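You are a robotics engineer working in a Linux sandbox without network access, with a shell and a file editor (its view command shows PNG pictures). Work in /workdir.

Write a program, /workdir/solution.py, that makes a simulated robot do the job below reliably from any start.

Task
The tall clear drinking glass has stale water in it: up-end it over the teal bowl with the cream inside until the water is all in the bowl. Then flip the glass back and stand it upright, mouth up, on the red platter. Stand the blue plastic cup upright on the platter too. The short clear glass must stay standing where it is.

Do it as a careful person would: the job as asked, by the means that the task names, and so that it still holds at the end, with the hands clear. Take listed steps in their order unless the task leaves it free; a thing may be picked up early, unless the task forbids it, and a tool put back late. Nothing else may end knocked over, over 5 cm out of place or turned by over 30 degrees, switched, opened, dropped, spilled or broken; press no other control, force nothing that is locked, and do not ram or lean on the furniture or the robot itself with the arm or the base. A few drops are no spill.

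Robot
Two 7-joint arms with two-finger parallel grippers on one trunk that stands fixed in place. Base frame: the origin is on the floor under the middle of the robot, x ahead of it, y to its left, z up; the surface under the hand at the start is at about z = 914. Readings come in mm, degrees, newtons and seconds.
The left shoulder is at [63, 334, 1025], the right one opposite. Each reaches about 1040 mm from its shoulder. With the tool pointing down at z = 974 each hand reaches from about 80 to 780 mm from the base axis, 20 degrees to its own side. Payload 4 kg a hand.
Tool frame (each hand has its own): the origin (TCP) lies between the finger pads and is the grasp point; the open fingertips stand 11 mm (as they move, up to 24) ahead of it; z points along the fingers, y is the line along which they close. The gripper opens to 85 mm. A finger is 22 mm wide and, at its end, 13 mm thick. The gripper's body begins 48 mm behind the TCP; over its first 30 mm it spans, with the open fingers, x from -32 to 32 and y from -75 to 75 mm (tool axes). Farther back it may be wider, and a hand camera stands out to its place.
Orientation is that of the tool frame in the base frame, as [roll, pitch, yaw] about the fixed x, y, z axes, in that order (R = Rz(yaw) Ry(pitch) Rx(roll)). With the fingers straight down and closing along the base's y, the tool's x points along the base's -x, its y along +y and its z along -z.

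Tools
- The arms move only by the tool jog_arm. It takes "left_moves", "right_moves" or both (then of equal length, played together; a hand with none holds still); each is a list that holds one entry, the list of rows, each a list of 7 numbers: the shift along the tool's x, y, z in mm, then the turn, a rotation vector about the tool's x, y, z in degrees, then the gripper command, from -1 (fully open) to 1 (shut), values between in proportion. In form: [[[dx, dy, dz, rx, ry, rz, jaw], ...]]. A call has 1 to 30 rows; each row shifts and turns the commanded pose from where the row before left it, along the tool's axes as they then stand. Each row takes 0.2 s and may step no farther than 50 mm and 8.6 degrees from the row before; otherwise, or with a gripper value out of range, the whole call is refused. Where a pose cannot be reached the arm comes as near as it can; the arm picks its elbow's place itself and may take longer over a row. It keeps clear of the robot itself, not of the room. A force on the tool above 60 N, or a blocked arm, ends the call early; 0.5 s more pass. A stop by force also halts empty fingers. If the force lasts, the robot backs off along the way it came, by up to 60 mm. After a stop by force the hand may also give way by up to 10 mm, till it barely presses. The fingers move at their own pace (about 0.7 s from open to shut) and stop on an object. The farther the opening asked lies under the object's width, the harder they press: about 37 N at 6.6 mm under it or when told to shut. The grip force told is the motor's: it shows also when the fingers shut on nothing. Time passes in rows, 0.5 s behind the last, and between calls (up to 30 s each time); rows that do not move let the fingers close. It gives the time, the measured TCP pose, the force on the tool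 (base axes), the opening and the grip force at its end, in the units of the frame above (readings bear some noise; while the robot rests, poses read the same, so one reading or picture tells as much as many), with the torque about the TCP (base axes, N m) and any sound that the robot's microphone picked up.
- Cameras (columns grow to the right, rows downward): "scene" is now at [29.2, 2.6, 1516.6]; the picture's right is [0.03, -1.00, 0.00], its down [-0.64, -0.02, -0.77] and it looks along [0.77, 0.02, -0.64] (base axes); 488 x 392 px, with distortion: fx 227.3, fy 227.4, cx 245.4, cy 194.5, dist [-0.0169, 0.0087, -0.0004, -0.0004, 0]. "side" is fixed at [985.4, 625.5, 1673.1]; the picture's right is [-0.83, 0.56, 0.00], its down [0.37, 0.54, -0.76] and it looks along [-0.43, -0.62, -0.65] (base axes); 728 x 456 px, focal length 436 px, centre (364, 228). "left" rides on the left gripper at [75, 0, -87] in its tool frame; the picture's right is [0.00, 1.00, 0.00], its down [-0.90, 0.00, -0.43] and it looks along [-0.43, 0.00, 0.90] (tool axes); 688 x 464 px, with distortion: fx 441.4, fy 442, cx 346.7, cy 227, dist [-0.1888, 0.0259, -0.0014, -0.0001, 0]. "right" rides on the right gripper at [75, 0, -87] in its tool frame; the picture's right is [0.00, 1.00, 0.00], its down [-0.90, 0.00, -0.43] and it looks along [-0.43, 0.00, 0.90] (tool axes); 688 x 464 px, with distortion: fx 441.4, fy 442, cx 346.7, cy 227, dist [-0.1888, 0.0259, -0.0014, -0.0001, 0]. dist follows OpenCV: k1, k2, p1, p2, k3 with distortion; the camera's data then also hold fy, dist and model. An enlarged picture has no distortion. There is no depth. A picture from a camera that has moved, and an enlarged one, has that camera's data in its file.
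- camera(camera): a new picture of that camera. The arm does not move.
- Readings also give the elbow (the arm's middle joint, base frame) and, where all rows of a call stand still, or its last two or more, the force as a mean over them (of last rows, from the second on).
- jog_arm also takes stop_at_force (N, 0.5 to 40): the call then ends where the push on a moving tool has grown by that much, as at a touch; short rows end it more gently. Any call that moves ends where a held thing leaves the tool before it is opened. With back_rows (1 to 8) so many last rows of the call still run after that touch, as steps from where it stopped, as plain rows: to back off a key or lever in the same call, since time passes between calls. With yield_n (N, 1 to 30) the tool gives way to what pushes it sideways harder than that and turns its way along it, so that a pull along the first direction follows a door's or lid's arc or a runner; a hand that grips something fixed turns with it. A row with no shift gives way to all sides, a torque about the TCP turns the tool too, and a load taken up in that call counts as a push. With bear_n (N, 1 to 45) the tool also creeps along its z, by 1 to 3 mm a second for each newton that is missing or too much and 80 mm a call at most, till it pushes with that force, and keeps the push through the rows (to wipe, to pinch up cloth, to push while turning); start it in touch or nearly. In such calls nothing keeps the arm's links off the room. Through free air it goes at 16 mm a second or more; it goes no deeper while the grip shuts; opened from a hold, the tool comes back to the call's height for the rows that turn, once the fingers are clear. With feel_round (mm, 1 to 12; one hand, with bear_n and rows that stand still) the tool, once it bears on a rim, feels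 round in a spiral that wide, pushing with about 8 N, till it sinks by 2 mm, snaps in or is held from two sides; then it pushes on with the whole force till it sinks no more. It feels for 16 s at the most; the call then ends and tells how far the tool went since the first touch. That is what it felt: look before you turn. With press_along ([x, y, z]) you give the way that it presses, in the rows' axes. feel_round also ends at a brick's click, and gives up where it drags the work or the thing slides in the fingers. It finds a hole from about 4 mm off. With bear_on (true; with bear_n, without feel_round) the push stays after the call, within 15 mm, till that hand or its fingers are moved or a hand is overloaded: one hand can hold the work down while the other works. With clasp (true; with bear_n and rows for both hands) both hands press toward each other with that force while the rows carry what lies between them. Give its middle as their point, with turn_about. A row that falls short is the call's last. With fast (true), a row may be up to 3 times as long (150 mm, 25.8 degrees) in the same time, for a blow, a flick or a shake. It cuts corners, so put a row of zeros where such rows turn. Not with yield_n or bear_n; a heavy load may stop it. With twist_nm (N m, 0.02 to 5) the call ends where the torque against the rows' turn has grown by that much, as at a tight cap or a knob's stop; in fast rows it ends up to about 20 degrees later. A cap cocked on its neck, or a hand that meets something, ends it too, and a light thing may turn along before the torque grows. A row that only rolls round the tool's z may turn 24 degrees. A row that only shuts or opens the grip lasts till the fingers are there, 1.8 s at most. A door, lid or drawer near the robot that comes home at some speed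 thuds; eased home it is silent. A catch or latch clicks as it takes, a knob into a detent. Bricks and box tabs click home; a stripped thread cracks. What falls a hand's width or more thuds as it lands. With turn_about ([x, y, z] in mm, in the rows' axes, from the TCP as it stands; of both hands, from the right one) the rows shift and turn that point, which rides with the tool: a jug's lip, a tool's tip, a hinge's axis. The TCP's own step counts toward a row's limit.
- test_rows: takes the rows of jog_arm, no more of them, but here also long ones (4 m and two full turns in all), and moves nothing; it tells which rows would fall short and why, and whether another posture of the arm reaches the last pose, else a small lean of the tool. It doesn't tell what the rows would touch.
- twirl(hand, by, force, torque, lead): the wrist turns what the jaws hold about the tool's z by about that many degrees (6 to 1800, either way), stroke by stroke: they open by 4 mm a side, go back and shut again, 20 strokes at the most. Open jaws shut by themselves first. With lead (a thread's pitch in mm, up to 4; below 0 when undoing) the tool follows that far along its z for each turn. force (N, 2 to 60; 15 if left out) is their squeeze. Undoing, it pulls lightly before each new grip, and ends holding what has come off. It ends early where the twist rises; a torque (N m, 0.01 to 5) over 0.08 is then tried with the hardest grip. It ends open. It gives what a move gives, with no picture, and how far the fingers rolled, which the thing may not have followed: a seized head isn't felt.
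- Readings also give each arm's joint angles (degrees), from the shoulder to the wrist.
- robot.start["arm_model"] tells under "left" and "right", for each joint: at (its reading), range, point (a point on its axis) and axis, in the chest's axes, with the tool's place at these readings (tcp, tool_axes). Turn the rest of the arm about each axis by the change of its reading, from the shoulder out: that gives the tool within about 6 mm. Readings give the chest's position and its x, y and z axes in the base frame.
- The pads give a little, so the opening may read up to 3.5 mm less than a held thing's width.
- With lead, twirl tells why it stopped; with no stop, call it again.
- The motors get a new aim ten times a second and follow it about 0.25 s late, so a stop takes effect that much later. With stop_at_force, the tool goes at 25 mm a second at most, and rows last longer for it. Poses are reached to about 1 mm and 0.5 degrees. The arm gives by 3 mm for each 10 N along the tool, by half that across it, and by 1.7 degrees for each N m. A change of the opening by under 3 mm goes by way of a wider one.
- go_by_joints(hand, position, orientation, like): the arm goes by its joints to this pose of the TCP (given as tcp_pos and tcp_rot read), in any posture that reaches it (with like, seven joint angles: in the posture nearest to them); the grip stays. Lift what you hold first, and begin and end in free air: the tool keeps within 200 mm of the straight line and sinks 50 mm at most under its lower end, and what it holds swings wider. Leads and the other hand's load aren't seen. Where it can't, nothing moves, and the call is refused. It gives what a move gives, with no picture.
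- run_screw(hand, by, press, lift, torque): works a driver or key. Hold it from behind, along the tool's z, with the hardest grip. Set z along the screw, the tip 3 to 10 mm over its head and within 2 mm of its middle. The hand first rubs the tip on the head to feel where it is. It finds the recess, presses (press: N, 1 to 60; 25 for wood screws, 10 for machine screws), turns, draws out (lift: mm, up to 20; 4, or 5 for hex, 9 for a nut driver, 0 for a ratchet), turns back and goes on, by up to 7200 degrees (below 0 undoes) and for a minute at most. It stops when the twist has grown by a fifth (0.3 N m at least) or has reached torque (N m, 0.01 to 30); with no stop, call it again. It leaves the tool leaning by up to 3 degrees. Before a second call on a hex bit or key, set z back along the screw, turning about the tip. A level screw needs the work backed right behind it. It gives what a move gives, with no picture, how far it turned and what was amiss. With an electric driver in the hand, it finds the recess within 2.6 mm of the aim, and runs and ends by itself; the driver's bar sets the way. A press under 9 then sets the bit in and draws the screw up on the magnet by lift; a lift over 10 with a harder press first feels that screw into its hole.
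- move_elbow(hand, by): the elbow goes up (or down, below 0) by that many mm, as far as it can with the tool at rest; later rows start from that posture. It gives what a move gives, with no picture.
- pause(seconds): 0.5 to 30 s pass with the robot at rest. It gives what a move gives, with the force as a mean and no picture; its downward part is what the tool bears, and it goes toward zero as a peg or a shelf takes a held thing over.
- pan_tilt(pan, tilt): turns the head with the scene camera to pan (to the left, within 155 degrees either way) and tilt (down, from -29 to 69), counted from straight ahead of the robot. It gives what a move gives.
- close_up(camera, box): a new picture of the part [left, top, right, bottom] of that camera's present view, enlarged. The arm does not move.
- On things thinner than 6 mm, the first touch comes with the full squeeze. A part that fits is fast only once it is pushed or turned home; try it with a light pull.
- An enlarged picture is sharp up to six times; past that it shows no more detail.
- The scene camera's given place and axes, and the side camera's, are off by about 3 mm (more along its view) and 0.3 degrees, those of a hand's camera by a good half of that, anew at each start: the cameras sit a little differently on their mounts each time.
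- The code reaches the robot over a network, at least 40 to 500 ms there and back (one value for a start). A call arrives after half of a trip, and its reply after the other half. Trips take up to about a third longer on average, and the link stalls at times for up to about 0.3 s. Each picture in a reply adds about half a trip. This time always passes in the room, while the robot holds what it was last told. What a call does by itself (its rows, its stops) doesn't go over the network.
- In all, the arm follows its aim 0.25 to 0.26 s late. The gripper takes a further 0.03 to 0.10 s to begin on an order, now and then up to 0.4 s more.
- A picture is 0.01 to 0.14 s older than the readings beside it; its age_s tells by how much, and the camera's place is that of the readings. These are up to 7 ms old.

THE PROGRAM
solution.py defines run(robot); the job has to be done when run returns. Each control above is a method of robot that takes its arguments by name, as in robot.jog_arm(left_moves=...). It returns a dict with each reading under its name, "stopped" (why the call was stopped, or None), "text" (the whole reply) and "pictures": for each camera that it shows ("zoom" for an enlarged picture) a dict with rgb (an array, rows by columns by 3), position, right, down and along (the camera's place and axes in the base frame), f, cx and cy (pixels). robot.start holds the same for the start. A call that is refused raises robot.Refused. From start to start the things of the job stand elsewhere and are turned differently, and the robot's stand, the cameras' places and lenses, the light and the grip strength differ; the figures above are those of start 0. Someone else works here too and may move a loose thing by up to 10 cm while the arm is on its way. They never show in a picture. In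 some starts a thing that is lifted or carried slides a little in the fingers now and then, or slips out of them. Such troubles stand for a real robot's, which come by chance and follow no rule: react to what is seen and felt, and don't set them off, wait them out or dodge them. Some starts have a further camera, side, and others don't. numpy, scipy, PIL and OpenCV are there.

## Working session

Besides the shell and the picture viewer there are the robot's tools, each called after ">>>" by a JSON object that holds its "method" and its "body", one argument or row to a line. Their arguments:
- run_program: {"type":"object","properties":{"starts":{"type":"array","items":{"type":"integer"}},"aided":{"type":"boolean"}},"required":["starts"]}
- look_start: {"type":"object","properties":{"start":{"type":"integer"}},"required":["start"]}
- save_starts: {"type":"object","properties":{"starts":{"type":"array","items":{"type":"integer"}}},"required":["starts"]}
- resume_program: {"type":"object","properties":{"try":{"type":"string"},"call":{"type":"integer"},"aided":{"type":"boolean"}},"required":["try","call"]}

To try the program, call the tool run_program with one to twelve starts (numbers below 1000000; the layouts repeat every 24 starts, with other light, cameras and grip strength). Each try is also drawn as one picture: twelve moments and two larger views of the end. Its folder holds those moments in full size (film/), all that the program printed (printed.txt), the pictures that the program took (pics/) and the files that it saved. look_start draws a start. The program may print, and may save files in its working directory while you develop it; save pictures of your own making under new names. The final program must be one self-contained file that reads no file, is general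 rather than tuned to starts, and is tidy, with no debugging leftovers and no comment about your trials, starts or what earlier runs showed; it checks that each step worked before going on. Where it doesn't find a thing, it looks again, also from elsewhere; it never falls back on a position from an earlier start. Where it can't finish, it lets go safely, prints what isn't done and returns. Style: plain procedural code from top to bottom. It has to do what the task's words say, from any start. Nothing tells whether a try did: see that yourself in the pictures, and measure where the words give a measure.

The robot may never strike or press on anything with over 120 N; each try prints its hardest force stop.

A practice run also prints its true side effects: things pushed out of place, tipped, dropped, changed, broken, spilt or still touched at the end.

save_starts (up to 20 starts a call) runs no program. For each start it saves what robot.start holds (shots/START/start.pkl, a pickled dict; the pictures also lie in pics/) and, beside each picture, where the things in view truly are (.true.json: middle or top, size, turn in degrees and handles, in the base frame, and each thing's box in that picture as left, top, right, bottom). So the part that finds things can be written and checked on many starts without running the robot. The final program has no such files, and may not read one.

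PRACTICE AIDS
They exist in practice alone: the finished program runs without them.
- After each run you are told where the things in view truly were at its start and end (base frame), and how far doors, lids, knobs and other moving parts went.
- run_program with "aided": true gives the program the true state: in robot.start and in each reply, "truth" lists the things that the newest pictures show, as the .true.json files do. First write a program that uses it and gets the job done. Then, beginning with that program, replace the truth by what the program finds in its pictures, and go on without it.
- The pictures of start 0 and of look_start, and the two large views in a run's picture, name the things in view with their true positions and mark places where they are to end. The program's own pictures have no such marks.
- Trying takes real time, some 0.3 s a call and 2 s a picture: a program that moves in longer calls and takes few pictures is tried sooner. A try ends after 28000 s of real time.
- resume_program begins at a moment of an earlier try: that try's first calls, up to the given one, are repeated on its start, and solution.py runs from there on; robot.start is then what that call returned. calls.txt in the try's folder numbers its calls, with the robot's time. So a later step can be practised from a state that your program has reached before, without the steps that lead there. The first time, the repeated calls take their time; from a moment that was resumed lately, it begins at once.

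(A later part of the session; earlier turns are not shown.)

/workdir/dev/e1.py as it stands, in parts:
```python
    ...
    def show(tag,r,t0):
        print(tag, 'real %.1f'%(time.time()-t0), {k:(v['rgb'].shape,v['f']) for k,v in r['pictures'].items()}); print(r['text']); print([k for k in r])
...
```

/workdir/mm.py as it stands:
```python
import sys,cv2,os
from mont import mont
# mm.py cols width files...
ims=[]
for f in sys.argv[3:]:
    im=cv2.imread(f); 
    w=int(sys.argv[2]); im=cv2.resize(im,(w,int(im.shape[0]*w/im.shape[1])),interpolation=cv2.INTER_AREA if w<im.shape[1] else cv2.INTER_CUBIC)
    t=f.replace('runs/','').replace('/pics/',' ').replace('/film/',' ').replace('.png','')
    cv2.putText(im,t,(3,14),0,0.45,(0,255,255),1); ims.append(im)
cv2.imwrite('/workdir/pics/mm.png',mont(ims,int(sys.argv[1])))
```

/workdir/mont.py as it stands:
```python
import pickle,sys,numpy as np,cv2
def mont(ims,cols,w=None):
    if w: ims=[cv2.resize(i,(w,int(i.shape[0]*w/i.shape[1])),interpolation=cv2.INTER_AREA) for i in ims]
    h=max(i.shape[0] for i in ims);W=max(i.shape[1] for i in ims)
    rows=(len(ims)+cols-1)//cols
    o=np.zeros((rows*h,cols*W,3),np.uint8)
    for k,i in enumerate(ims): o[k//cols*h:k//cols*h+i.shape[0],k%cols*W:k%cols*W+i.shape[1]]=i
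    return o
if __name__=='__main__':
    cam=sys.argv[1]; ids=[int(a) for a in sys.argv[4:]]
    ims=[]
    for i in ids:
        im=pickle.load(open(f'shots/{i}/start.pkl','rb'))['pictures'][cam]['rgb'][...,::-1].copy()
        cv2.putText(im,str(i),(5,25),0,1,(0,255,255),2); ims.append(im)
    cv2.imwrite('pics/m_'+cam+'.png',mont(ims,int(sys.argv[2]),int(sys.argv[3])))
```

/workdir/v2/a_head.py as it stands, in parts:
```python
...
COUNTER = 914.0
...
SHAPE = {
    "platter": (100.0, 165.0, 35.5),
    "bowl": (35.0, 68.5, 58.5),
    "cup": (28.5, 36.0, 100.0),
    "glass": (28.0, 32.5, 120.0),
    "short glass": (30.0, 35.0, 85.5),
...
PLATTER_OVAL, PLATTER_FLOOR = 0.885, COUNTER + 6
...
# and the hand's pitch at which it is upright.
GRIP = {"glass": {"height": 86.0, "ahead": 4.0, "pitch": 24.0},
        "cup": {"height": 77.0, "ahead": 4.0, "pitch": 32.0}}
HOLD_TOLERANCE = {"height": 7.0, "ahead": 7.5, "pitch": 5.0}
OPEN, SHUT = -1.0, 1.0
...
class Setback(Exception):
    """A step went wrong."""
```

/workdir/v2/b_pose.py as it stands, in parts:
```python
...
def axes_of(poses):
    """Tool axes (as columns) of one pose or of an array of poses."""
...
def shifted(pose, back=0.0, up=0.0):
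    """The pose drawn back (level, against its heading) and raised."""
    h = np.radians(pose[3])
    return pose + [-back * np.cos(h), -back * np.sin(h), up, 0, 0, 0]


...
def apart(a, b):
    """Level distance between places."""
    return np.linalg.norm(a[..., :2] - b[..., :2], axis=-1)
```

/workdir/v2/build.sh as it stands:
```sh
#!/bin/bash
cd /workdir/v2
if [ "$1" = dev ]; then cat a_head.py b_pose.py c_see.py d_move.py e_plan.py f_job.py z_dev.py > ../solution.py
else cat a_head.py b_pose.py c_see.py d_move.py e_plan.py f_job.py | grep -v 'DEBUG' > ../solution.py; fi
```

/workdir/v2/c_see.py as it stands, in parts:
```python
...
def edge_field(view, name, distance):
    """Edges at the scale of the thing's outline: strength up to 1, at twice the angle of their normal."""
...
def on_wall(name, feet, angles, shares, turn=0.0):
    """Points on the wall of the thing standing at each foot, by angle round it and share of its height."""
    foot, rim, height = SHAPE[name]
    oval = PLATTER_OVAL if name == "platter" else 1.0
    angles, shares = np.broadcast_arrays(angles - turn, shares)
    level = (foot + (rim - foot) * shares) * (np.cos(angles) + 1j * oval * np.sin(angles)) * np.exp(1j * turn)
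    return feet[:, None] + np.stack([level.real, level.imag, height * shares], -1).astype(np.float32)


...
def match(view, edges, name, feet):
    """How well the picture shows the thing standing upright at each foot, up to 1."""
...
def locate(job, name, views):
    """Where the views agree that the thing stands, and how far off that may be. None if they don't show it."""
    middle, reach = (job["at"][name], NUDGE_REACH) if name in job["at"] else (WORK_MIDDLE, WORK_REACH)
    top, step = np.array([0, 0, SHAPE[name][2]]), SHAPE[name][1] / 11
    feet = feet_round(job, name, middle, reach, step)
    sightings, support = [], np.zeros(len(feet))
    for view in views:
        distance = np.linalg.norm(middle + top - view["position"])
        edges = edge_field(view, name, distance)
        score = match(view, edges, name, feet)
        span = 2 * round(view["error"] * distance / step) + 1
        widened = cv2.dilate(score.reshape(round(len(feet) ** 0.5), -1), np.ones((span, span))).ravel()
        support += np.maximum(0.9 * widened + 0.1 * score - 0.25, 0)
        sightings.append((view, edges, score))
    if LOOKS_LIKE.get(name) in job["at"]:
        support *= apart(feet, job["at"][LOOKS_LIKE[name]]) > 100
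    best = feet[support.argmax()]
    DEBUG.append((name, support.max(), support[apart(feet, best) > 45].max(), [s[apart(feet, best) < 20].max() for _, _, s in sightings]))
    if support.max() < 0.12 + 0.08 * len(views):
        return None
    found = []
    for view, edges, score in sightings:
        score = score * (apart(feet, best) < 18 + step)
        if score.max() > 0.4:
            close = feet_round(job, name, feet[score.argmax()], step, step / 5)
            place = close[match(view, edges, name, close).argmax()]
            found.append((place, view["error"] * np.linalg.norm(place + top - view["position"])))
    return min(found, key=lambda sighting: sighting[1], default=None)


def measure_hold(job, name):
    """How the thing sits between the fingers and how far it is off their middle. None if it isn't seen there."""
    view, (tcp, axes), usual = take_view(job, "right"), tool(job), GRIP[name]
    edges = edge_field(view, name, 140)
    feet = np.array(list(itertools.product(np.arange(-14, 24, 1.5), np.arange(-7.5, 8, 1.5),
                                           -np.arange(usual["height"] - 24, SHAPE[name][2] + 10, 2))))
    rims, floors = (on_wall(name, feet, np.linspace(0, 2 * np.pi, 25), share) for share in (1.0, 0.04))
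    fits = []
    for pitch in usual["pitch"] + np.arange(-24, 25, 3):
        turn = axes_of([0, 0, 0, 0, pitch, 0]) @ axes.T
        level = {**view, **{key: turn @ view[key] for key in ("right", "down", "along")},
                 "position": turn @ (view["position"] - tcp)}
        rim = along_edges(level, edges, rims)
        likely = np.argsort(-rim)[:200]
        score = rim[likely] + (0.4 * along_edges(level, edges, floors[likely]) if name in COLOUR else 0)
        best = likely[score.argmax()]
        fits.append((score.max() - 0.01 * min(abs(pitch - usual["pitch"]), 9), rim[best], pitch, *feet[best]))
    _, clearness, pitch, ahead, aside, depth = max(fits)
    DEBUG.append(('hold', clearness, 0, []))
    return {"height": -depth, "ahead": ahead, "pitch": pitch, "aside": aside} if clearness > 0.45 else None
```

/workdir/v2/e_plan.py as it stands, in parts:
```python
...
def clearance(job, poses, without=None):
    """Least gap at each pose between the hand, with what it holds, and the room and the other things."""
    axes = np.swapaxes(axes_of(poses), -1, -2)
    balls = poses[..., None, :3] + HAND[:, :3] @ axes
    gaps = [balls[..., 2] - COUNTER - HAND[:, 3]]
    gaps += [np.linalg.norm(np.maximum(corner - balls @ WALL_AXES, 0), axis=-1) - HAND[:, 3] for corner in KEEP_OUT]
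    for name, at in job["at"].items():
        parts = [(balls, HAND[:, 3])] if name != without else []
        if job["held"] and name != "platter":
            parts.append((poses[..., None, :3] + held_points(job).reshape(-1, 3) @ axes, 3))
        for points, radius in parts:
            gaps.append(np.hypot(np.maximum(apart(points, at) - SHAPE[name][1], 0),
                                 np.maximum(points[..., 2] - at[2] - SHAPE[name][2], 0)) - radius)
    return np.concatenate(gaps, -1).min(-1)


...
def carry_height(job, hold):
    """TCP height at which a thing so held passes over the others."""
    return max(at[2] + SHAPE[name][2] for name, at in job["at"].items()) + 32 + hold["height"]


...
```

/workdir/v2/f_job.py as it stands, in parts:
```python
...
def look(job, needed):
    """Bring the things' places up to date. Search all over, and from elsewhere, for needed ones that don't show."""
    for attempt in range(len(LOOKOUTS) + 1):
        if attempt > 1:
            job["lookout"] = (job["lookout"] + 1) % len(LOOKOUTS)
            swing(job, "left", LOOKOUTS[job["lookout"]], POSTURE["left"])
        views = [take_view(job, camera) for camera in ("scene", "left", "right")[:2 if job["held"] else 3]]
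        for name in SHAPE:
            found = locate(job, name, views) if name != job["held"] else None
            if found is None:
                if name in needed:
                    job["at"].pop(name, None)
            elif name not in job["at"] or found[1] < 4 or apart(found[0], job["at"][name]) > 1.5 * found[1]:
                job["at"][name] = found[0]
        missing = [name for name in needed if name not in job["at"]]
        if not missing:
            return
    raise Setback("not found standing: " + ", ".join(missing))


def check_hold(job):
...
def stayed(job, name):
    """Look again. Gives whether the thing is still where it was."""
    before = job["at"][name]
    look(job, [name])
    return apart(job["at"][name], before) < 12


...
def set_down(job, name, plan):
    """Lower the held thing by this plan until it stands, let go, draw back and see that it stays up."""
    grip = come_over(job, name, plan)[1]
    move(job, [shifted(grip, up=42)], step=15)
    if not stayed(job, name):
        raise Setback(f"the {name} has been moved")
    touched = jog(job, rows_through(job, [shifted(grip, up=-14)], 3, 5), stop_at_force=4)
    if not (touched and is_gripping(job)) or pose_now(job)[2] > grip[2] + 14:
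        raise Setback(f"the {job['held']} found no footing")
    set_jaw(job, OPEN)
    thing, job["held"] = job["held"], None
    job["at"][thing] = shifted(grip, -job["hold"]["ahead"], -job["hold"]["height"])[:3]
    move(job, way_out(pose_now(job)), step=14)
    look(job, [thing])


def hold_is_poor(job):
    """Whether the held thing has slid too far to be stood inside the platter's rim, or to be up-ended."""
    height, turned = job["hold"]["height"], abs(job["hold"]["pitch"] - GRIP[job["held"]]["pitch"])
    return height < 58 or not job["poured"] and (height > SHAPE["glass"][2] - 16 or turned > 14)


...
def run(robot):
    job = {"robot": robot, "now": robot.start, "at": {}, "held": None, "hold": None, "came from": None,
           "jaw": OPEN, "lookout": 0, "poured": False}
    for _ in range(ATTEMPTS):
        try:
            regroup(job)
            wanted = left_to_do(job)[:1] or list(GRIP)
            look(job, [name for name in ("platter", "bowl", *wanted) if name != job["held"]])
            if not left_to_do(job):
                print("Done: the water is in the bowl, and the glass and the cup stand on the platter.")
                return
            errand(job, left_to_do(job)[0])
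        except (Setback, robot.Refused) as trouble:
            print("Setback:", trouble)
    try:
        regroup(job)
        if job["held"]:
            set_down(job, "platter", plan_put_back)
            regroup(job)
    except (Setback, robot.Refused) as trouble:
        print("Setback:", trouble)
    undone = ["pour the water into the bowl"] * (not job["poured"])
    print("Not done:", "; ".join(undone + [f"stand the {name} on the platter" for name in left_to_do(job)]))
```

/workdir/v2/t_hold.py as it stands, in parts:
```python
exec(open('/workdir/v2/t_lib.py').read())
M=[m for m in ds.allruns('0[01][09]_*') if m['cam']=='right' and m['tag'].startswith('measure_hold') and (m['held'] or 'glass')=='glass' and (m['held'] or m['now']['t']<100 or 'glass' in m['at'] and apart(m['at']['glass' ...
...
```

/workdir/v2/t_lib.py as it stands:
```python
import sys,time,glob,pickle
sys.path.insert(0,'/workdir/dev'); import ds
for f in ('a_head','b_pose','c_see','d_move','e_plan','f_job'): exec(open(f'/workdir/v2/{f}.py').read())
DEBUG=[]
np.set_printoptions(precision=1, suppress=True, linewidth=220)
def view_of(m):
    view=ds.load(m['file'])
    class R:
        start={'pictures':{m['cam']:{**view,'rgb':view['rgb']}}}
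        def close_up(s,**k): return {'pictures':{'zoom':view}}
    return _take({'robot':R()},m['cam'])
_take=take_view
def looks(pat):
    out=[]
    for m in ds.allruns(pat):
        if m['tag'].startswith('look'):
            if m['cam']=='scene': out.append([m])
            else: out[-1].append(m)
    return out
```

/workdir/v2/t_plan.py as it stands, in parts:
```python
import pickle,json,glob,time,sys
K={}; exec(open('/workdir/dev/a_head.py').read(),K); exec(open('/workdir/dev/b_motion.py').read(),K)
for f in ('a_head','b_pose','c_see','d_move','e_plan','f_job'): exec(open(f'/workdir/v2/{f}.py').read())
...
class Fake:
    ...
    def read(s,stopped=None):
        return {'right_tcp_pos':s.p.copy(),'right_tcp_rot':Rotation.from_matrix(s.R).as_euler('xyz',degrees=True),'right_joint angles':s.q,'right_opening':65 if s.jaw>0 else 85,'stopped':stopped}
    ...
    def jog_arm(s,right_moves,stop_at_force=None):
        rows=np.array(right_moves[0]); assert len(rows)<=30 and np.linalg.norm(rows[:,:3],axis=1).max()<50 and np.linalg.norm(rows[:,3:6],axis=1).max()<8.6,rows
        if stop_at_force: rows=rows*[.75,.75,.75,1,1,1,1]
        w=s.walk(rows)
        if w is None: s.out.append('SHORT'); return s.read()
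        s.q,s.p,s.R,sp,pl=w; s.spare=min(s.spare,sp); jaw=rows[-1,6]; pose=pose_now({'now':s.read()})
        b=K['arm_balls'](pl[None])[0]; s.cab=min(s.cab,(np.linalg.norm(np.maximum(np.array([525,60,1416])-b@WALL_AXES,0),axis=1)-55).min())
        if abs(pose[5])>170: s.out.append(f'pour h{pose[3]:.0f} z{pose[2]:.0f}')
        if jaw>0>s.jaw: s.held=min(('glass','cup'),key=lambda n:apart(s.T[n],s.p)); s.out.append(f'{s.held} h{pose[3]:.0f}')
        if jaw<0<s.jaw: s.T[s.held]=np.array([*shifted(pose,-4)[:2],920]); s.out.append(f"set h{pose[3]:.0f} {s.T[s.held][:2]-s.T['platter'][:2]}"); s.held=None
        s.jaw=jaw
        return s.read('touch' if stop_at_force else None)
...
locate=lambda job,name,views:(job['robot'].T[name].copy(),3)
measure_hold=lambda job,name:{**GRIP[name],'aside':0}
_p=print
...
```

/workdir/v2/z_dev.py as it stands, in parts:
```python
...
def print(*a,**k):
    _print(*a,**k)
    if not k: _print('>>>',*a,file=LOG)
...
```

```bash
cd /workdir; cat > v2/t_see.py <<'EOF'
exec(open('/workdir/v2/t_lib.py').read())
import collections
pat,names=sys.argv[1],sys.argv[2].split(',')
R=collections.defaultdict(list)
for g in looks(pat):
    if g[0]['run'].endswith('011_start17') and g[0]['now']['t']>40: continue
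    views=[view_of(m) for m in g]; m=g[0]
    tag=m['tag'].replace('look<','').replace('stayed<','')+' '+str(m['held'])
    if tag=='look None': tag+=' first' if not m['at'] else ''
    for name in names:
        if name==m['held']: continue
        job={'at':dict(m['at'])}; r=locate(job,name,views); t=np.array(g[-1]['truth'][name]['centre'])
        R[name,tag].append((apart(r[0],t),r[1],DEBUG[-1][1],*(r[0]-t)[:2]) if r else (np.nan,np.nan,DEBUG[-1][1],np.nan,np.nan))
for k,v in sorted(R.items()):
    v=np.array(v); ok=~np.isnan(v[:,0])
    print(f'{k[0]:8s}{k[1]:28s} n{len(v):3d} none{(~ok).sum():3d}', f'err med {np.nanmedian(v[:,0]):.1f} max {np.nanmax(v[:,0]):.1f} said {np.nanmedian(v[:,1]):.1f} bias {np.nanmean(v[:,3:],0)} support min {v[:,2].min():.2f}' if ok.any() else '')
EOF
(python3 v2/t_see.py '01[01]_*' platter > /tmp/a.txt &  python3 v2/t_see.py '01[01]_*' bowl,cup,glass > /tmp/b.txt; wait); cat /tmp/a.txt /tmp/b.txt
```

```text
platter come_over<pick_up None       n 33 none  0 err med 4.1 max 12.7 said 5.9 bias [ 0.9 -0.9] support min 0.67
platter come_over<pour glass         n 26 none  0 err med 4.1 max 6.4 said 6.2 bias [-1.8  0. ] support min 0.93
platter come_over<set_down cup       n 14 none  0 err med 3.8 max 9.2 said 6.5 bias [0.5 0.1] support min 0.59
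platter come_over<set_down glass     n 27 none  0 err med 4.1 max 6.4 said 6.2 bias [-0.9 -0.3] support min 0.85
platter look None                    n 31 none  0 err med 4.0 max 9.4 said 6.5 bias [ 1.5 -1.3] support min 1.08
platter look None first              n 16 none  0 err med 3.3 max 6.3 said 6.5 bias [-0.6 -0.1] support min 1.25
platter look glass                   n 16 none  0 err med 4.1 max 6.4 said 6.2 bias [-4.1  0.5] support min 0.91
platter pour glass                   n 14 none  0 err med 3.6 max 6.4 said 6.5 bias [ 0.1 -0.8] support min 0.94
platter set_down None                n 31 none  0 err med 4.1 max 15.1 said 6.0 bias [ 2.2 -0.2] support min 0.82
platter set_down cup                 n 17 none  3 err med 3.9 max 9.2 said 6.5 bias [-0.1 -0.1] support min 0.19
platter set_down glass               n 19 none  0 err med 4.1 max 9.2 said 6.2 bias [ 0.4 -0.3] support min 0.55
bowl    come_over<pick_up None       n 33 none  1 err med 3.1 max 8.9 said 7.6 bias [1.4 0.5] support min 0.30
bowl    come_over<pour glass         n 26 none  0 err med 2.2 max 8.1 said 7.4 bias [0.8 0.4] support min 0.78
bowl    come_over<set_down cup       n 14 none  0 err med 3.9 max 9.0 said 7.6 bias [1.6 1.2] support min 1.27
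bowl    come_over<set_down glass     n 27 none  0 err med 3.1 max 9.3 said 7.4 bias [1.8 0.6] support min 0.64
bowl    look None                    n 31 none  0 err med 3.6 max 6.8 said 4.9 bias [-1.6 -0.6] support min 1.59
bowl    look None first              n 16 none  0 err med 3.4 max 5.9 said 5.1 bias [-1.3 -0.5] support min 1.11
bowl    look glass                   n 16 none  0 err med 0.7 max 3.9 said 7.4 bias [ 0.4 -0.4] support min 1.32
bowl    pour glass                   n 14 none  0 err med 4.4 max 8.1 said 7.6 bias [1.8 1.5] support min 0.67
bowl    set_down None                n 31 none  0 err med 3.9 max 9.3 said 7.6 bias [1.5 0.9] support min 0.64
bowl    set_down cup                 n 17 none  0 err med 3.9 max 9.1 said 7.6 bias [1.1 0.9] support min 0.84
bowl    set_down glass               n 19 none  0 err med 3.9 max 8.7 said 7.4 bias [1.8 0.9] support min 0.57
cup     come_over<pick_up None       n 33 none  0 err med 2.2 max 5.4 said 3.2 bias [0.2 0.4] support min 1.64
cup     come_over<pour glass         n 26 none  0 err med 2.3 max 5.5 said 4.9 bias [ 0.4 -1.1] support min 1.05
cup     come_over<set_down glass     n 27 none  0 err med 2.8 max 5.0 said 5.3 bias [ 0.8 -1.1] support min 1.07
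cup     look None                    n 31 none  0 err med 3.4 max 6.8 said 5.4 bias [ 1.1 -0.8] support min 0.91
cup     look None first              n 16 none  0 err med 2.7 max 7.3 said 5.2 bias [0.8 0.2] support min 1.34
cup     look glass                   n 16 none  0 err med 1.2 max 3.0 said 4.9 bias [ 0.2 -1.5] support min 1.14
cup     pour glass                   n 14 none  0 err med 3.0 max 5.5 said 5.7 bias [ 1.3 -0.6] support min 1.04
cup     set_down None                n 31 none  0 err med 2.9 max 6.5 said 3.8 bias [1.1 0.6] support min 1.07
cup     set_down glass               n 19 none  0 err med 2.9 max 5.5 said 5.3 bias [ 1.2 -0.8] support min 1.02
glass   come_over<pick_up None       n 33 none  0 err med 2.2 max 6.3 said 2.4 bias [0.5 0.4] support min 0.67
glass   come_over<set_down cup       n 14 none  0 err med 2.6 max 6.4 said 6.2 bias [ 2.3 -0.8] support min 0.40
glass   look None                    n 31 none  0 err med 2.8 max 5.9 said 6.2 bias [ 1.9 -0.9] support min 0.70
glass   look None first              n 16 none  0 err med 2.7 max 4.3 said 4.4 bias [-0.8 -1.1] support min 0.92
glass   set_down None                n 31 none  0 err med 2.0 max 4.2 said 2.4 bias [0.  0.2] support min 0.96
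glass   set_down cup                 n 17 none  0 err med 3.7 max 11.6 said 6.1 bias [ 3.1 -1.5] support min 0.33
```

```bash
cd /workdir; sed "s/'height': //; s/'ahead': //; s/'pitch': //; s/'aside': //; s/q \[[^]]*\]//; s/e \[[^]]*\]//" runs/011_start18/log.txt | tail -32 | cut -c1-140; cat > /tmp/t5.py <<'EOF'
exec(open('/workdir/v2/t_lib.py').read())
F=[]
for g in looks('011_start18'):
    m=g[0]
    if m['held']=='cup': print(m['tag'],m['at']['platter'],[x['file'][-12:] for x in g]); F+=[x['file'] for x in g]
print(*F[2:4],*F[6:8])
EOF
python3 /tmp/t5.py | tee /tmp/o.txt | head -n -1; python3 mm.py 2 640 $(tail -1 /tmp/o.txt)
```

```text
69 136s set_jaw<set_down [ 765  219 1008   60   24    0]  F1 o85 
      SLID glass [-26.7   0.3   9.3] tilt 0 z 920.0
70 140s set_down [ 739  174 1119   60   24    0]  F1 o85 
      see platter [733. 207.] err 9.8 said 6.1 support 0.86 second 0.15 [0.7, 0.66, 0.0] 
      see short glass NONE support 0.33 second 0.03 [0.23, 0.58, 0.0] 
74 149s regroup [ 370 -320 1191   45   24    0]  F1 o85 
      see platter [731. 205.] err 9.2 said 6.1 support 1.13 second 0.30 [0.75, 0.66, 0.47] 
79 156s come_over<pick_up [ 507   22 1118   75   32    0]  F1 o85 
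      see short glass NONE support 0.34 second 0.03 [0.12, 0.59, 0.0] 
83 161s pick_up [ 507   20 1024   75   32    0]  F1 o85 
      see cup [519.4  71.9] err 2.0 said 1.6 support 0.63 second 0.00 [0.88] 
85 164s pick_up [518  68 991  75  32   0]  F0 o85 
      hold {77.0, 4.0, 32.0, 0.0} 0.94
87 166s set_jaw<pick_up [518  68 991  75  32   0]  F1 o72 
88 170s pick_up [ 517   68 1150   75   32    0]  F1 o72 
      HELD cup [-21.3   0.3  16.8] tilt 0 z 1072.0
      hold {77.0, 5.5, 32.0, 1.5} 0.92
91 174s come_over<set_down [ 694  172 1147   60   32    0]  F0 o70 
      hold {73.0, 5.5, 32.0, 1.5} 0.91
      see platter [731. 205.] err 9.2 said 6.1 support 0.81 second 0.23 [0.73, 0.59] 
95 179s set_down [ 692  172 1040   60   32    0]  F1 o70 
      see platter [731. 205.] err 9.2 said 6.1 support 0.59 second 0.11 [0.63, 0.45] 
      see glass [769.3 215.4] err 5.5 said 5.7 support 0.45 second 0.05 [0.34, 0.61] 
      see short glass NONE support 0.00 second 0.00 [-0.02, 0.03] 
98 185s set_down [694 171 993  60  31   0]  F1 o69  stopped in row 20 (right hand): the force on the tool changed by as much as was asked; t
      SLID cup [-15.6  -0.1  16.5] tilt 2 z 919.0
99 187s set_jaw<set_down [694 171 993  60  32   0]  F0 o85 
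100 190s set_down [ 670  128 1118   60   32    0]  F1 o85 
      see platter [728. 217.] err 7.2 said 3.4 support 1.05 second 0.19 [0.77, 0.66, 0.48] 
104 199s regroup [ 371 -322 1190   45   24    0]  F1 o85 
      see platter [732. 206.] err 9.4 said 6.1 support 1.13 second 0.32 [0.79, 0.61, 0.5] 
>>> Done: the water is in the bowl, and the glass and the cup stand on the platter.
look<stayed<come_over<set_down [733. 207. 914.] ['114_zoom.png', '115_zoom.png']
look<stayed<set_down [733. 207. 914.] ['118_zoom.png', '119_zoom.png']
```

View /workdir/pics/mm.png

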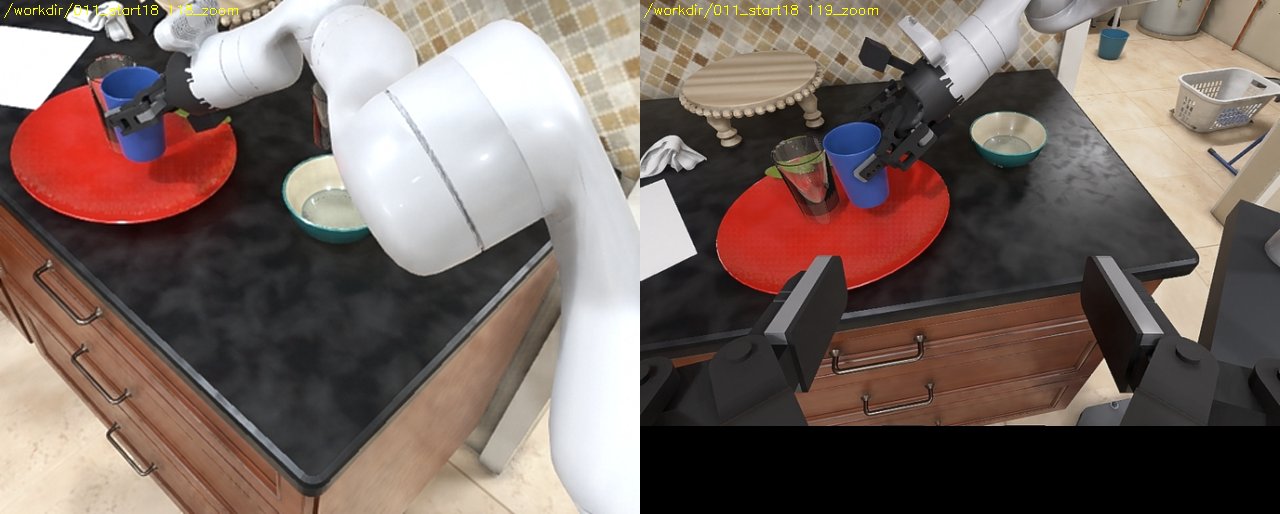

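```bash
cd /workdir/v2; python3 - <<'EOF'
def sub(f,a,b):
    s=open(f).read(); assert s.count(a)==1,(f,a); open(f,'w').write(s.replace(a,b))
sub('c_see.py','''    found = []
    for view, edges, score in sightings:''','''    places, weights = [], []
    for view, edges, score in sightings:''')
sub('c_see.py','''            place = close[match(view, edges, name, close).argmax()]
            found.append((place, view["error"] * np.linalg.norm(place + top - view["position"])))
    return min(found, key=lambda sighting: sighting[1], default=None)
''','''            places.append(close[match(view, edges, name, close).argmax()])
            weights.append(np.hypot(view["error"] * np.linalg.norm(places[-1] + top - view["position"]), step / 2) ** -2)
    return (np.average(places, 0, weights), sum(weights) ** -0.5) if places else None
''')
EOF
cd ..; (python3 v2/t_see.py '01[01]_*' platter > /tmp/a.txt &  python3 v2/t_see.py '01[01]_*' bowl,cup,glass > /tmp/b.txt; wait); cat /tmp/a.txt /tmp/b.txt | cut -c1-100
```

```text
platter come_over<pick_up None       n 33 none  0 err med 3.5 max 6.1 said 6.5 bias [ 1.  -0.6] supp
platter come_over<pour glass         n 26 none  0 err med 2.7 max 5.0 said 8.8 bias [-0.  1.] suppor
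platter come_over<set_down cup       n 14 none  0 err med 2.8 max 8.0 said 8.9 bias [0.5 0.1] suppor
platter come_over<set_down glass     n 27 none  0 err med 2.7 max 5.0 said 8.8 bias [0.1 0.3] suppor
platter look None                    n 31 none  0 err med 2.7 max 6.5 said 6.9 bias [ 1.4 -0.8] supp
platter look None first              n 16 none  0 err med 2.6 max 6.1 said 6.9 bias [ 0.5 -0.6] supp
platter look glass                   n 16 none  0 err med 2.7 max 5.0 said 8.8 bias [-1.   1.9] supp
platter pour glass                   n 14 none  0 err med 3.0 max 5.0 said 8.9 bias [ 0.5 -0.3] supp
platter set_down None                n 31 none  0 err med 3.3 max 8.8 said 8.6 bias [ 2.  -0.2] supp
platter set_down cup                 n 17 none  3 err med 3.3 max 10.0 said 9.0 bias [ 0.3 -0.1] sup
platter set_down glass               n 19 none  0 err med 4.0 max 8.8 said 8.8 bias [ 1.2 -0. ] supp
bowl    come_over<pick_up None       n 33 none  1 err med 2.6 max 7.7 said 7.3 bias [1.  0.7] suppor
bowl    come_over<pour glass         n 26 none  0 err med 2.0 max 7.6 said 7.2 bias [1.5 0.8] suppor
bowl    come_over<set_down cup       n 14 none  0 err med 3.2 max 7.9 said 7.3 bias [1.2 1.3] suppor
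bowl    come_over<set_down glass     n 27 none  0 err med 2.6 max 8.2 said 7.5 bias [1.6 0.8] suppor
bowl    look None                    n 31 none  0 err med 2.3 max 4.9 said 4.6 bias [-0.5  0.1] supp
bowl    look None first              n 16 none  0 err med 2.1 max 4.8 said 4.6 bias [-0.2  0.1] supp
bowl    look glass                   n 16 none  0 err med 1.7 max 2.7 said 7.2 bias [1.9 0.3] suppor
bowl    pour glass                   n 14 none  0 err med 3.7 max 7.2 said 7.3 bias [1.1 1.5] suppor
bowl    set_down None                n 31 none  0 err med 2.2 max 8.2 said 7.3 bias [1.2 1.1] suppor
bowl    set_down cup                 n 17 none  0 err med 2.9 max 7.9 said 7.3 bias [1.  1.2] suppor
bowl    set_down glass               n 19 none  0 err med 2.6 max 7.6 said 7.5 bias [1.5 1. ] suppor
cup     come_over<pick_up None       n 33 none  0 err med 1.8 max 4.1 said 3.0 bias [0.5 0.2] suppor
cup     come_over<pour glass         n 26 none  0 err med 1.5 max 5.4 said 4.8 bias [ 0.9 -0.5] supp
cup     come_over<set_down glass     n 27 none  0 err med 2.2 max 5.4 said 5.1 bias [ 1.1 -0.7] supp
cup     look None                    n 31 none  0 err med 2.4 max 5.2 said 4.1 bias [1.5 0.1] suppor
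cup     look None first              n 16 none  0 err med 2.2 max 5.6 said 3.9 bias [0.9 0.7] suppor
cup     look glass                   n 16 none  0 err med 1.0 max 2.7 said 4.8 bias [ 1.1 -0.6] supp
cup     pour glass                   n 14 none  0 err med 2.5 max 5.1 said 5.4 bias [ 1.3 -0.3] supp
cup     set_down None                n 31 none  0 err med 2.6 max 5.5 said 3.2 bias [1.3 0.4] suppor
cup     set_down glass               n 19 none  0 err med 2.2 max 5.4 said 5.1 bias [ 1.3 -0.5] supp
glass   come_over<pick_up None       n 33 none  0 err med 2.0 max 5.0 said 2.6 bias [0.8 0.1] suppor
glass   come_over<set_down cup       n 14 none  0 err med 2.9 max 6.4 said 6.1 bias [ 2.5 -0.6] supp
glass   look None                    n 31 none  0 err med 2.9 max 5.9 said 4.8 bias [2.6 0.6] suppor
glass   look None first              n 16 none  0 err med 2.7 max 3.8 said 3.5 bias [-0.3 -0.8] supp
glass   set_down None                n 31 none  0 err med 2.0 max 4.1 said 2.5 bias [0.4 0. ] suppor
glass   set_down cup                 n 17 none  0 err med 3.6 max 11.6 said 6.0 bias [ 3.1 -1.4] sup
```

```bash
cd /workdir/v2; python3 - <<'EOF'
def sub(f,a,b):
    s=open(f).read(); assert s.count(a)==1,(f,a); open(f,'w').write(s.replace(a,b))
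sub('a_head.py','{"height": 86.0, "ahead": 4.0, "pitch": 24.0}','{"height": 64.0, "ahead": 6.0, "pitch": 22.0}')
sub('a_head.py','"pitch": 5.0}','"pitch": 7.0}')
sub('c_see.py','''    top, step = np.array([0, 0, SHAPE[name][2]]), SHAPE[name][1] / 11
''','''    top, step = np.array([0, 0, SHAPE[name][2]]), SHAPE[name][1] / (15 if name in job["at"] else 11)
''')
sub('c_see.py','''    edges = edge_field(view, name, 140)
    feet = np.array(list(itertools.product(np.arange(-14, 24, 1.5), np.arange(-7.5, 8, 1.5),
                                           -np.arange(usual["height"] - 24, SHAPE[name][2] + 10, 2))))
''','''    edges, play = edge_field(view, name, 120), 3.0 if job["held"] else 7.5
    feet = np.array(list(itertools.product(np.arange(-9, 20, 1.5), np.arange(-play, play + 1, 1.5),
                                           -np.arange(usual["height"] - 34, SHAPE[name][2] + 6, 2))))
''')
sub('e_plan.py','''            gaps.append(np.hypot(np.maximum(apart(points, at) - SHAPE[name][1], 0),
                                 np.maximum(points[..., 2] - at[2] - SHAPE[name][2], 0)) - radius)
''','''            foot, rim, height = SHAPE[name]
            off, top = apart(points, at), at[2] + height
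            if name == "platter":
                top = np.interp(off + radius, PLATTER_OVAL * np.array([foot, rim]), [PLATTER_FLOOR, top])
            gaps.append(np.hypot(np.maximum(off - rim, 0), np.maximum(points[..., 2] - top, 0)) - radius)
''')
sub('f_job.py','''    """Bring the things' places up to date. Search all over, and from elsewhere, for needed ones that don't show."""
''','''    """Bring the things' places up to date. Search all over, and from elsewhere, for needed ones that don't show.

    Gives whether all the needed ones were found.
    """
''')
sub('f_job.py','''        missing = [name for name in needed if name not in job["at"]]
        if not missing:
            return
    raise Setback("not found standing: " + ", ".join(missing))
''','''        missing = [name for name in needed if name not in job["at"]]
        if not missing:
            return True
    print("Not seen standing:", ", ".join(missing))
    return False
''')
sub('f_job.py','''    look(job, [name])
    return apart(job["at"][name], before) < 12
''','''    if not look(job, [name]):
        raise Setback(f"the {name} is out of sight")
    return apart(job["at"][name], before) < 11 + SHAPE[name][1] / 30
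''')
sub('f_job.py','''[shifted(grip, up=-14)], 3, 5)''','''[shifted(grip, up=-24)], 3, 5)''')
sub('f_job.py','''    look(job, [thing])
''','''    if not stayed(job, thing):
        raise Setback(f"the {thing} is not where it was put down")
''')
sub('f_job.py','''    return height < 58 or not job["poured"] and (height > SHAPE["glass"][2] - 16 or turned > 14)
''','''    return height < 40 if job["poured"] else not 46 < height < SHAPE["glass"][2] - 18 or turned > 14
''')
sub('f_job.py','''            look(job, [name for name in ("platter", "bowl", *wanted) if name != job["held"]])
''','''            if not look(job, [name for name in ("platter", "bowl", *wanted) if name != job["held"]]):
                break
''')
EOF
cd ..; sed -i 's/if stop_at_force: rows=rows\*\[.75,.75,.75,1,1,1,1\]/if stop_at_force: rows=rows*[.636,.636,.636,1,1,1,1]/; s/shifted(pose,-4)\[:2\]/shifted(pose,-GRIP[s.held]["ahead"])[:2]/' v2/t_plan.py; time python3 v2/t_plan.py 0 0 | cut -c1-200
```

```text
0  fails 1 spare 5 cab 33 apart 100 glass h67 | pour h45 z1107 | set h75 [25. 43.] | cup h68 | set h83 [-25. -43.] | ok 
1  fails 2 spare 11 cab 32 apart 100 glass h67 | pour h67 z1107 | set h52 [47. 17.] | cup h75 | set h60 [-47. -17.] | ok 
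2  fails 0 spare 1 cab 30 apart 100 glass h60 | pour h67 z1107 | set h53 [47. 17.] | cup h75 | set h60 [-47. -17.] | ok 
3  fails 0 spare 1 cab 29 apart 100 glass h67 | pour h60 z1107 | set h60 [38. 32.] | cup h82 | set h67 [-38. -32.] | ok 
4  fails 1 spare 0 cab 77 apart 100 glass h7 | pour h60 z1107 | set h60 [47. 17.] | cup h90 | set h68 [-47. -17.] | ok 
5  fails 0 spare 1 cab 15 apart 100 glass h60 | pour h53 z1107 | set h60 [25. 43.] | cup h68 | set h68 [-25. -43.] | ok 
6  fails 1 spare 5 cab 33 apart 100 glass h67 | pour h60 z1107 | set h68 [38. 32.] | cup h68 | set h68 [-38. -32.] | ok 
7  fails 0 spare 1 cab 45 apart 100 glass h60 | pour h60 z1107 | set h53 [47. 17.] | cup h83 | set h60 [-47. -17.] | ok 
8  fails 1 spare 5 cab 30 apart 100 glass h67 | pour h52 z1107 | set h67 [38. 32.] | cup h68 | set h75 [-38. -32.] | ok 
9  fails 3 spare 1 cab 50 apart 98 glass h60 | pour h52 z1107 | set h60 [25. 43.] | cup h45 | set h45 [ -9. -49.] | ok 
10  fails 0 spare 1 cab 17 apart 100 glass h60 | pour h60 z1107 | set h60 [38. 32.] | cup h82 | set h67 [-38. -32.] | ok 
11  fails 1 spare 5 cab 38 apart 100 glass h67 | pour h53 z1107 | set h67 [38. 32.] | cup h75 | set h68 [-38. -32.] | ok 
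12  fails 0 spare 11 cab 20 apart 98 glass h67 | pour h60 z1107 | set h60 [-9. 49.] | cup h67 | set h52 [ -9. -49.] | ok 
13  fails 0 spare 11 cab 25 apart 100 glass h67 | pour h67 z1107 | set h52 [47. 17.] | cup h82 | set h60 [-47. -17.] | ok 
14  fails 0 spare 1 cab 40 apart 100 glass h67 | pour h98 z1107 | set h60 [38. 32.] | cup h90 | set h67 [-38. -32.] | ok 
15  fails 0 spare 1 cab 42 apart 100 glass h67 | pour h68 z1107 | set h60 [38. 32.] | cup h75 | set h68 [-38. -32.] | ok 
16  fails 0 spare 1 cab 32 apart 100 glass h60 | pour h67 z1107 | set h60 [38. 32.] | cup h90 | set h60 [-38. -32.] | ok 
17  fails 0 spare 9 cab 42 apart 100 glass h60 | pour h60 z1107 | set h53 [47. 17.] | cup h75 | set h53 [-47. -17.] | ok 
18  fails 1 spare 11 cab 56 apart 100 glass h75 | pour h82 z1107 | set h60 [38. 32.] | cup h75 | set h68 [-38. -32.] | ok 
19  fails 0 spare 12 cab 14 apart 100 glass h67 | pour h60 z1107 | set h60 [47. 17.] | cup h75 | set h60 [-47. -17.] | ok 
20  fails 1 spare 6 cab 29 apart 100 glass h60 | pour h45 z1107 | set h68 [38. 32.] | cup h68 | set h75 [-38. -32.] | ok 
21  fails 0 spare 10 cab 13 apart 100 glass h60 | pour h60 z1107 | set h60 [38. 32.] | cup h75 | set h60 [-38. -32.] | ok 
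22  fails 1 spare 1 cab 29 apart 100 glass h60 | pour h75 z1107 | set h60 [38. 32.] | cup h75 | set h60 [-38. -32.] | ok 
23  fails 2 spare 5 cab 38 apart 100 glass h67 | pour h60 z1107 | set h53 [47. 17.] | cup h82 | set h60 [-47. -17.] | ok 
real	0m59.314s
user	0m58.064s
sys	0m1.183s
```

```bash
cd /workdir; cat > v2/t_cab.py <<'EOF'
exec(open('/workdir/v2/t_lib.py').read())
import re
for d in sorted(glob.glob('/workdir/runs/'+sys.argv[1]+'/log.txt')):
    best=(999,'')
    for l in open(d):
        m=re.search(r'\[([^]]*)\] q \[([^]]*)\].* e \[([^]]*)\]',l)
        if not m: continue
        p,q,e=(np.array(x.split(),float) for x in m.groups())
        w=p[:3]-WRIST_BACK*axes_of(p)[:,2]; pts=e+np.linspace(0,1,9)[:,None]*(w-e)
        g=np.linalg.norm(np.maximum(np.array([525,60,1416])-pts@WALL_AXES,0),axis=1)
        if g.min()<best[0]: best=(g.min(),g.argmin(),l[:95].strip(),e,w.round())
    print(d.split('/')[3],f'{best[0]:.0f}',*best[1:])
EOF
python3 v2/t_cab.py '01[01]_*' | cut -c1-190
```

```text
010_start11 104 1 47 87s set_down [ 680   57 1119   83   27    0] q [  1  46 -23  59 -49  60  89] F0 o85 e [ 360 [ 360. -333. 1322.] [ 646. -216. 1259.]
010_start14 96 3 34 80s pour [ 543  -59 1147   98   24    1] q [-17  36 -29  77 -51  79 104] F2 o60 e [ 292 -409 [ 292. -409. 1369.] [ 582. -339. 1273.]
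010_start15 97 6 69 145s pick_up [ 494  -10 1148   75   32    0] q [-30  18 -51 101 -51  44  90] F1 o70 e [ 167 [ 167. -400. 1426.] [ 426. -263. 1312.]
010_start16 78 5 25 41s come_over<pour [ 609  -98 1132   67   33    0] q [-15  23 -21  89 -55  54  93] F4 o60 e [ 219. -380. 1413.] [ 508. -337. 1300.]
010_start4 110 2 109 192s set_down [ 637  124 1119   67   32    0] q [  6  36 -33  76 -34  30  66] F1 o85 e [ 30 [ 302. -312. 1366.] [ 535. -117. 1283.]
010_start9 78 4 85 144s pick_up [ 538   13 1148   83   32    0] q [-25  33 -58  86 -30  46  78] F1 o72 e [ 261 [ 261. -433. 1379.] [ 506. -247. 1312.]
011_start1 86 5 65 124s pick_up [ 544   21 1149   75   32    0] q [-14  23 -39  91 -48  45  85] F1 o71 e [ 216 [ 216. -377. 1412.] [ 476. -232. 1313.]
011_start16 85 3 163 226s pick_up [ 522  109 1150   90   32    0] q [ -8  36 -52  77 -28  48  74] F1 o69 e [ 303 [ 303. -369. 1366.] [ 522. -153. 1314.]
011_start17 179 8 1 6s swing<regroup [ 349 -141 1256   90   90  -90] q [ 27   8  -8  59   1 113 146] F1 o85 e [ 1 [ 112. -310. 1441.] [ 349. -141. 1565.]
011_start18 97 4 34 71s pour [ 574  -72 1147   83   24    0] q [-20  30 -28  87 -59  66 105] F2 o63 e [ 250 -408 [ 250. -408. 1393.] [ 540. -352. 1273.]
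011_start19 71 4 65 116s pick_up [ 639  -23 1147   68   32    0] q [-19  33 -45  80 -34  41  74] F1 o71 e [ 269 [ 269. -410. 1381.] [ 541. -266. 1311.]
011_start2 84 6 64 129s pick_up [ 523  -16 1149   75   32    0] q [-27  22 -50  96 -46  46  86] F1 o70 e [ 197 [ 197. -406. 1418.] [ 455. -269. 1313.]
011_start20 86 2 67 126s come_over<set_down [ 695   43 1147   74   32    0] q [  0  42 -27  57 -36  55  73] F1 o [ 340. -336. 1339.] [ 623. -209. 1311.]
011_start21 80 5 69 124s pick_up [ 593  -45 1148   75   32    0] q [-28  33 -53  84 -33  48  79] F0 o71 e [ 256 [ 256. -442. 1379.] [ 525. -298. 1312.]
011_start22 85 6 65 124s pick_up [ 523  -18 1149   75   32    0] q [-24  20 -44  96 -50  47  89] F1 o71 e [ 186 [ 186. -394. 1421.] [ 455. -271. 1313.]
011_start23 88 3 77 140s set_down [ 652   33 1120   60   32    0] q [ -5  31 -35  84 -40  28  71] F2 o85 e [ 274 [ 274. -357. 1388.] [ 521. -194. 1284.]
```

```bash
cd /workdir/v2; python3 - <<'EOF'
def sub(f,a,b):
    s=open(f).read(); assert s.count(a)==1,(f,a); open(f,'w').write(s.replace(a,b))
sub('e_plan.py','''    """TCP height at which a thing so held passes over the others."""
    return max(at[2] + SHAPE[name][2] for name, at in job["at"].items()) + 32 + hold["height"]
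''','''    """TCP height at which a thing so held passes over those that stand on the counter."""
    tallest = max(SHAPE[name][2] for name, at in job["at"].items() if at[2] < COUNTER + 3)
    return COUNTER + tallest + 34 + hold["height"]
''')
EOF
./build.sh dev
```

```text
(no output)
```

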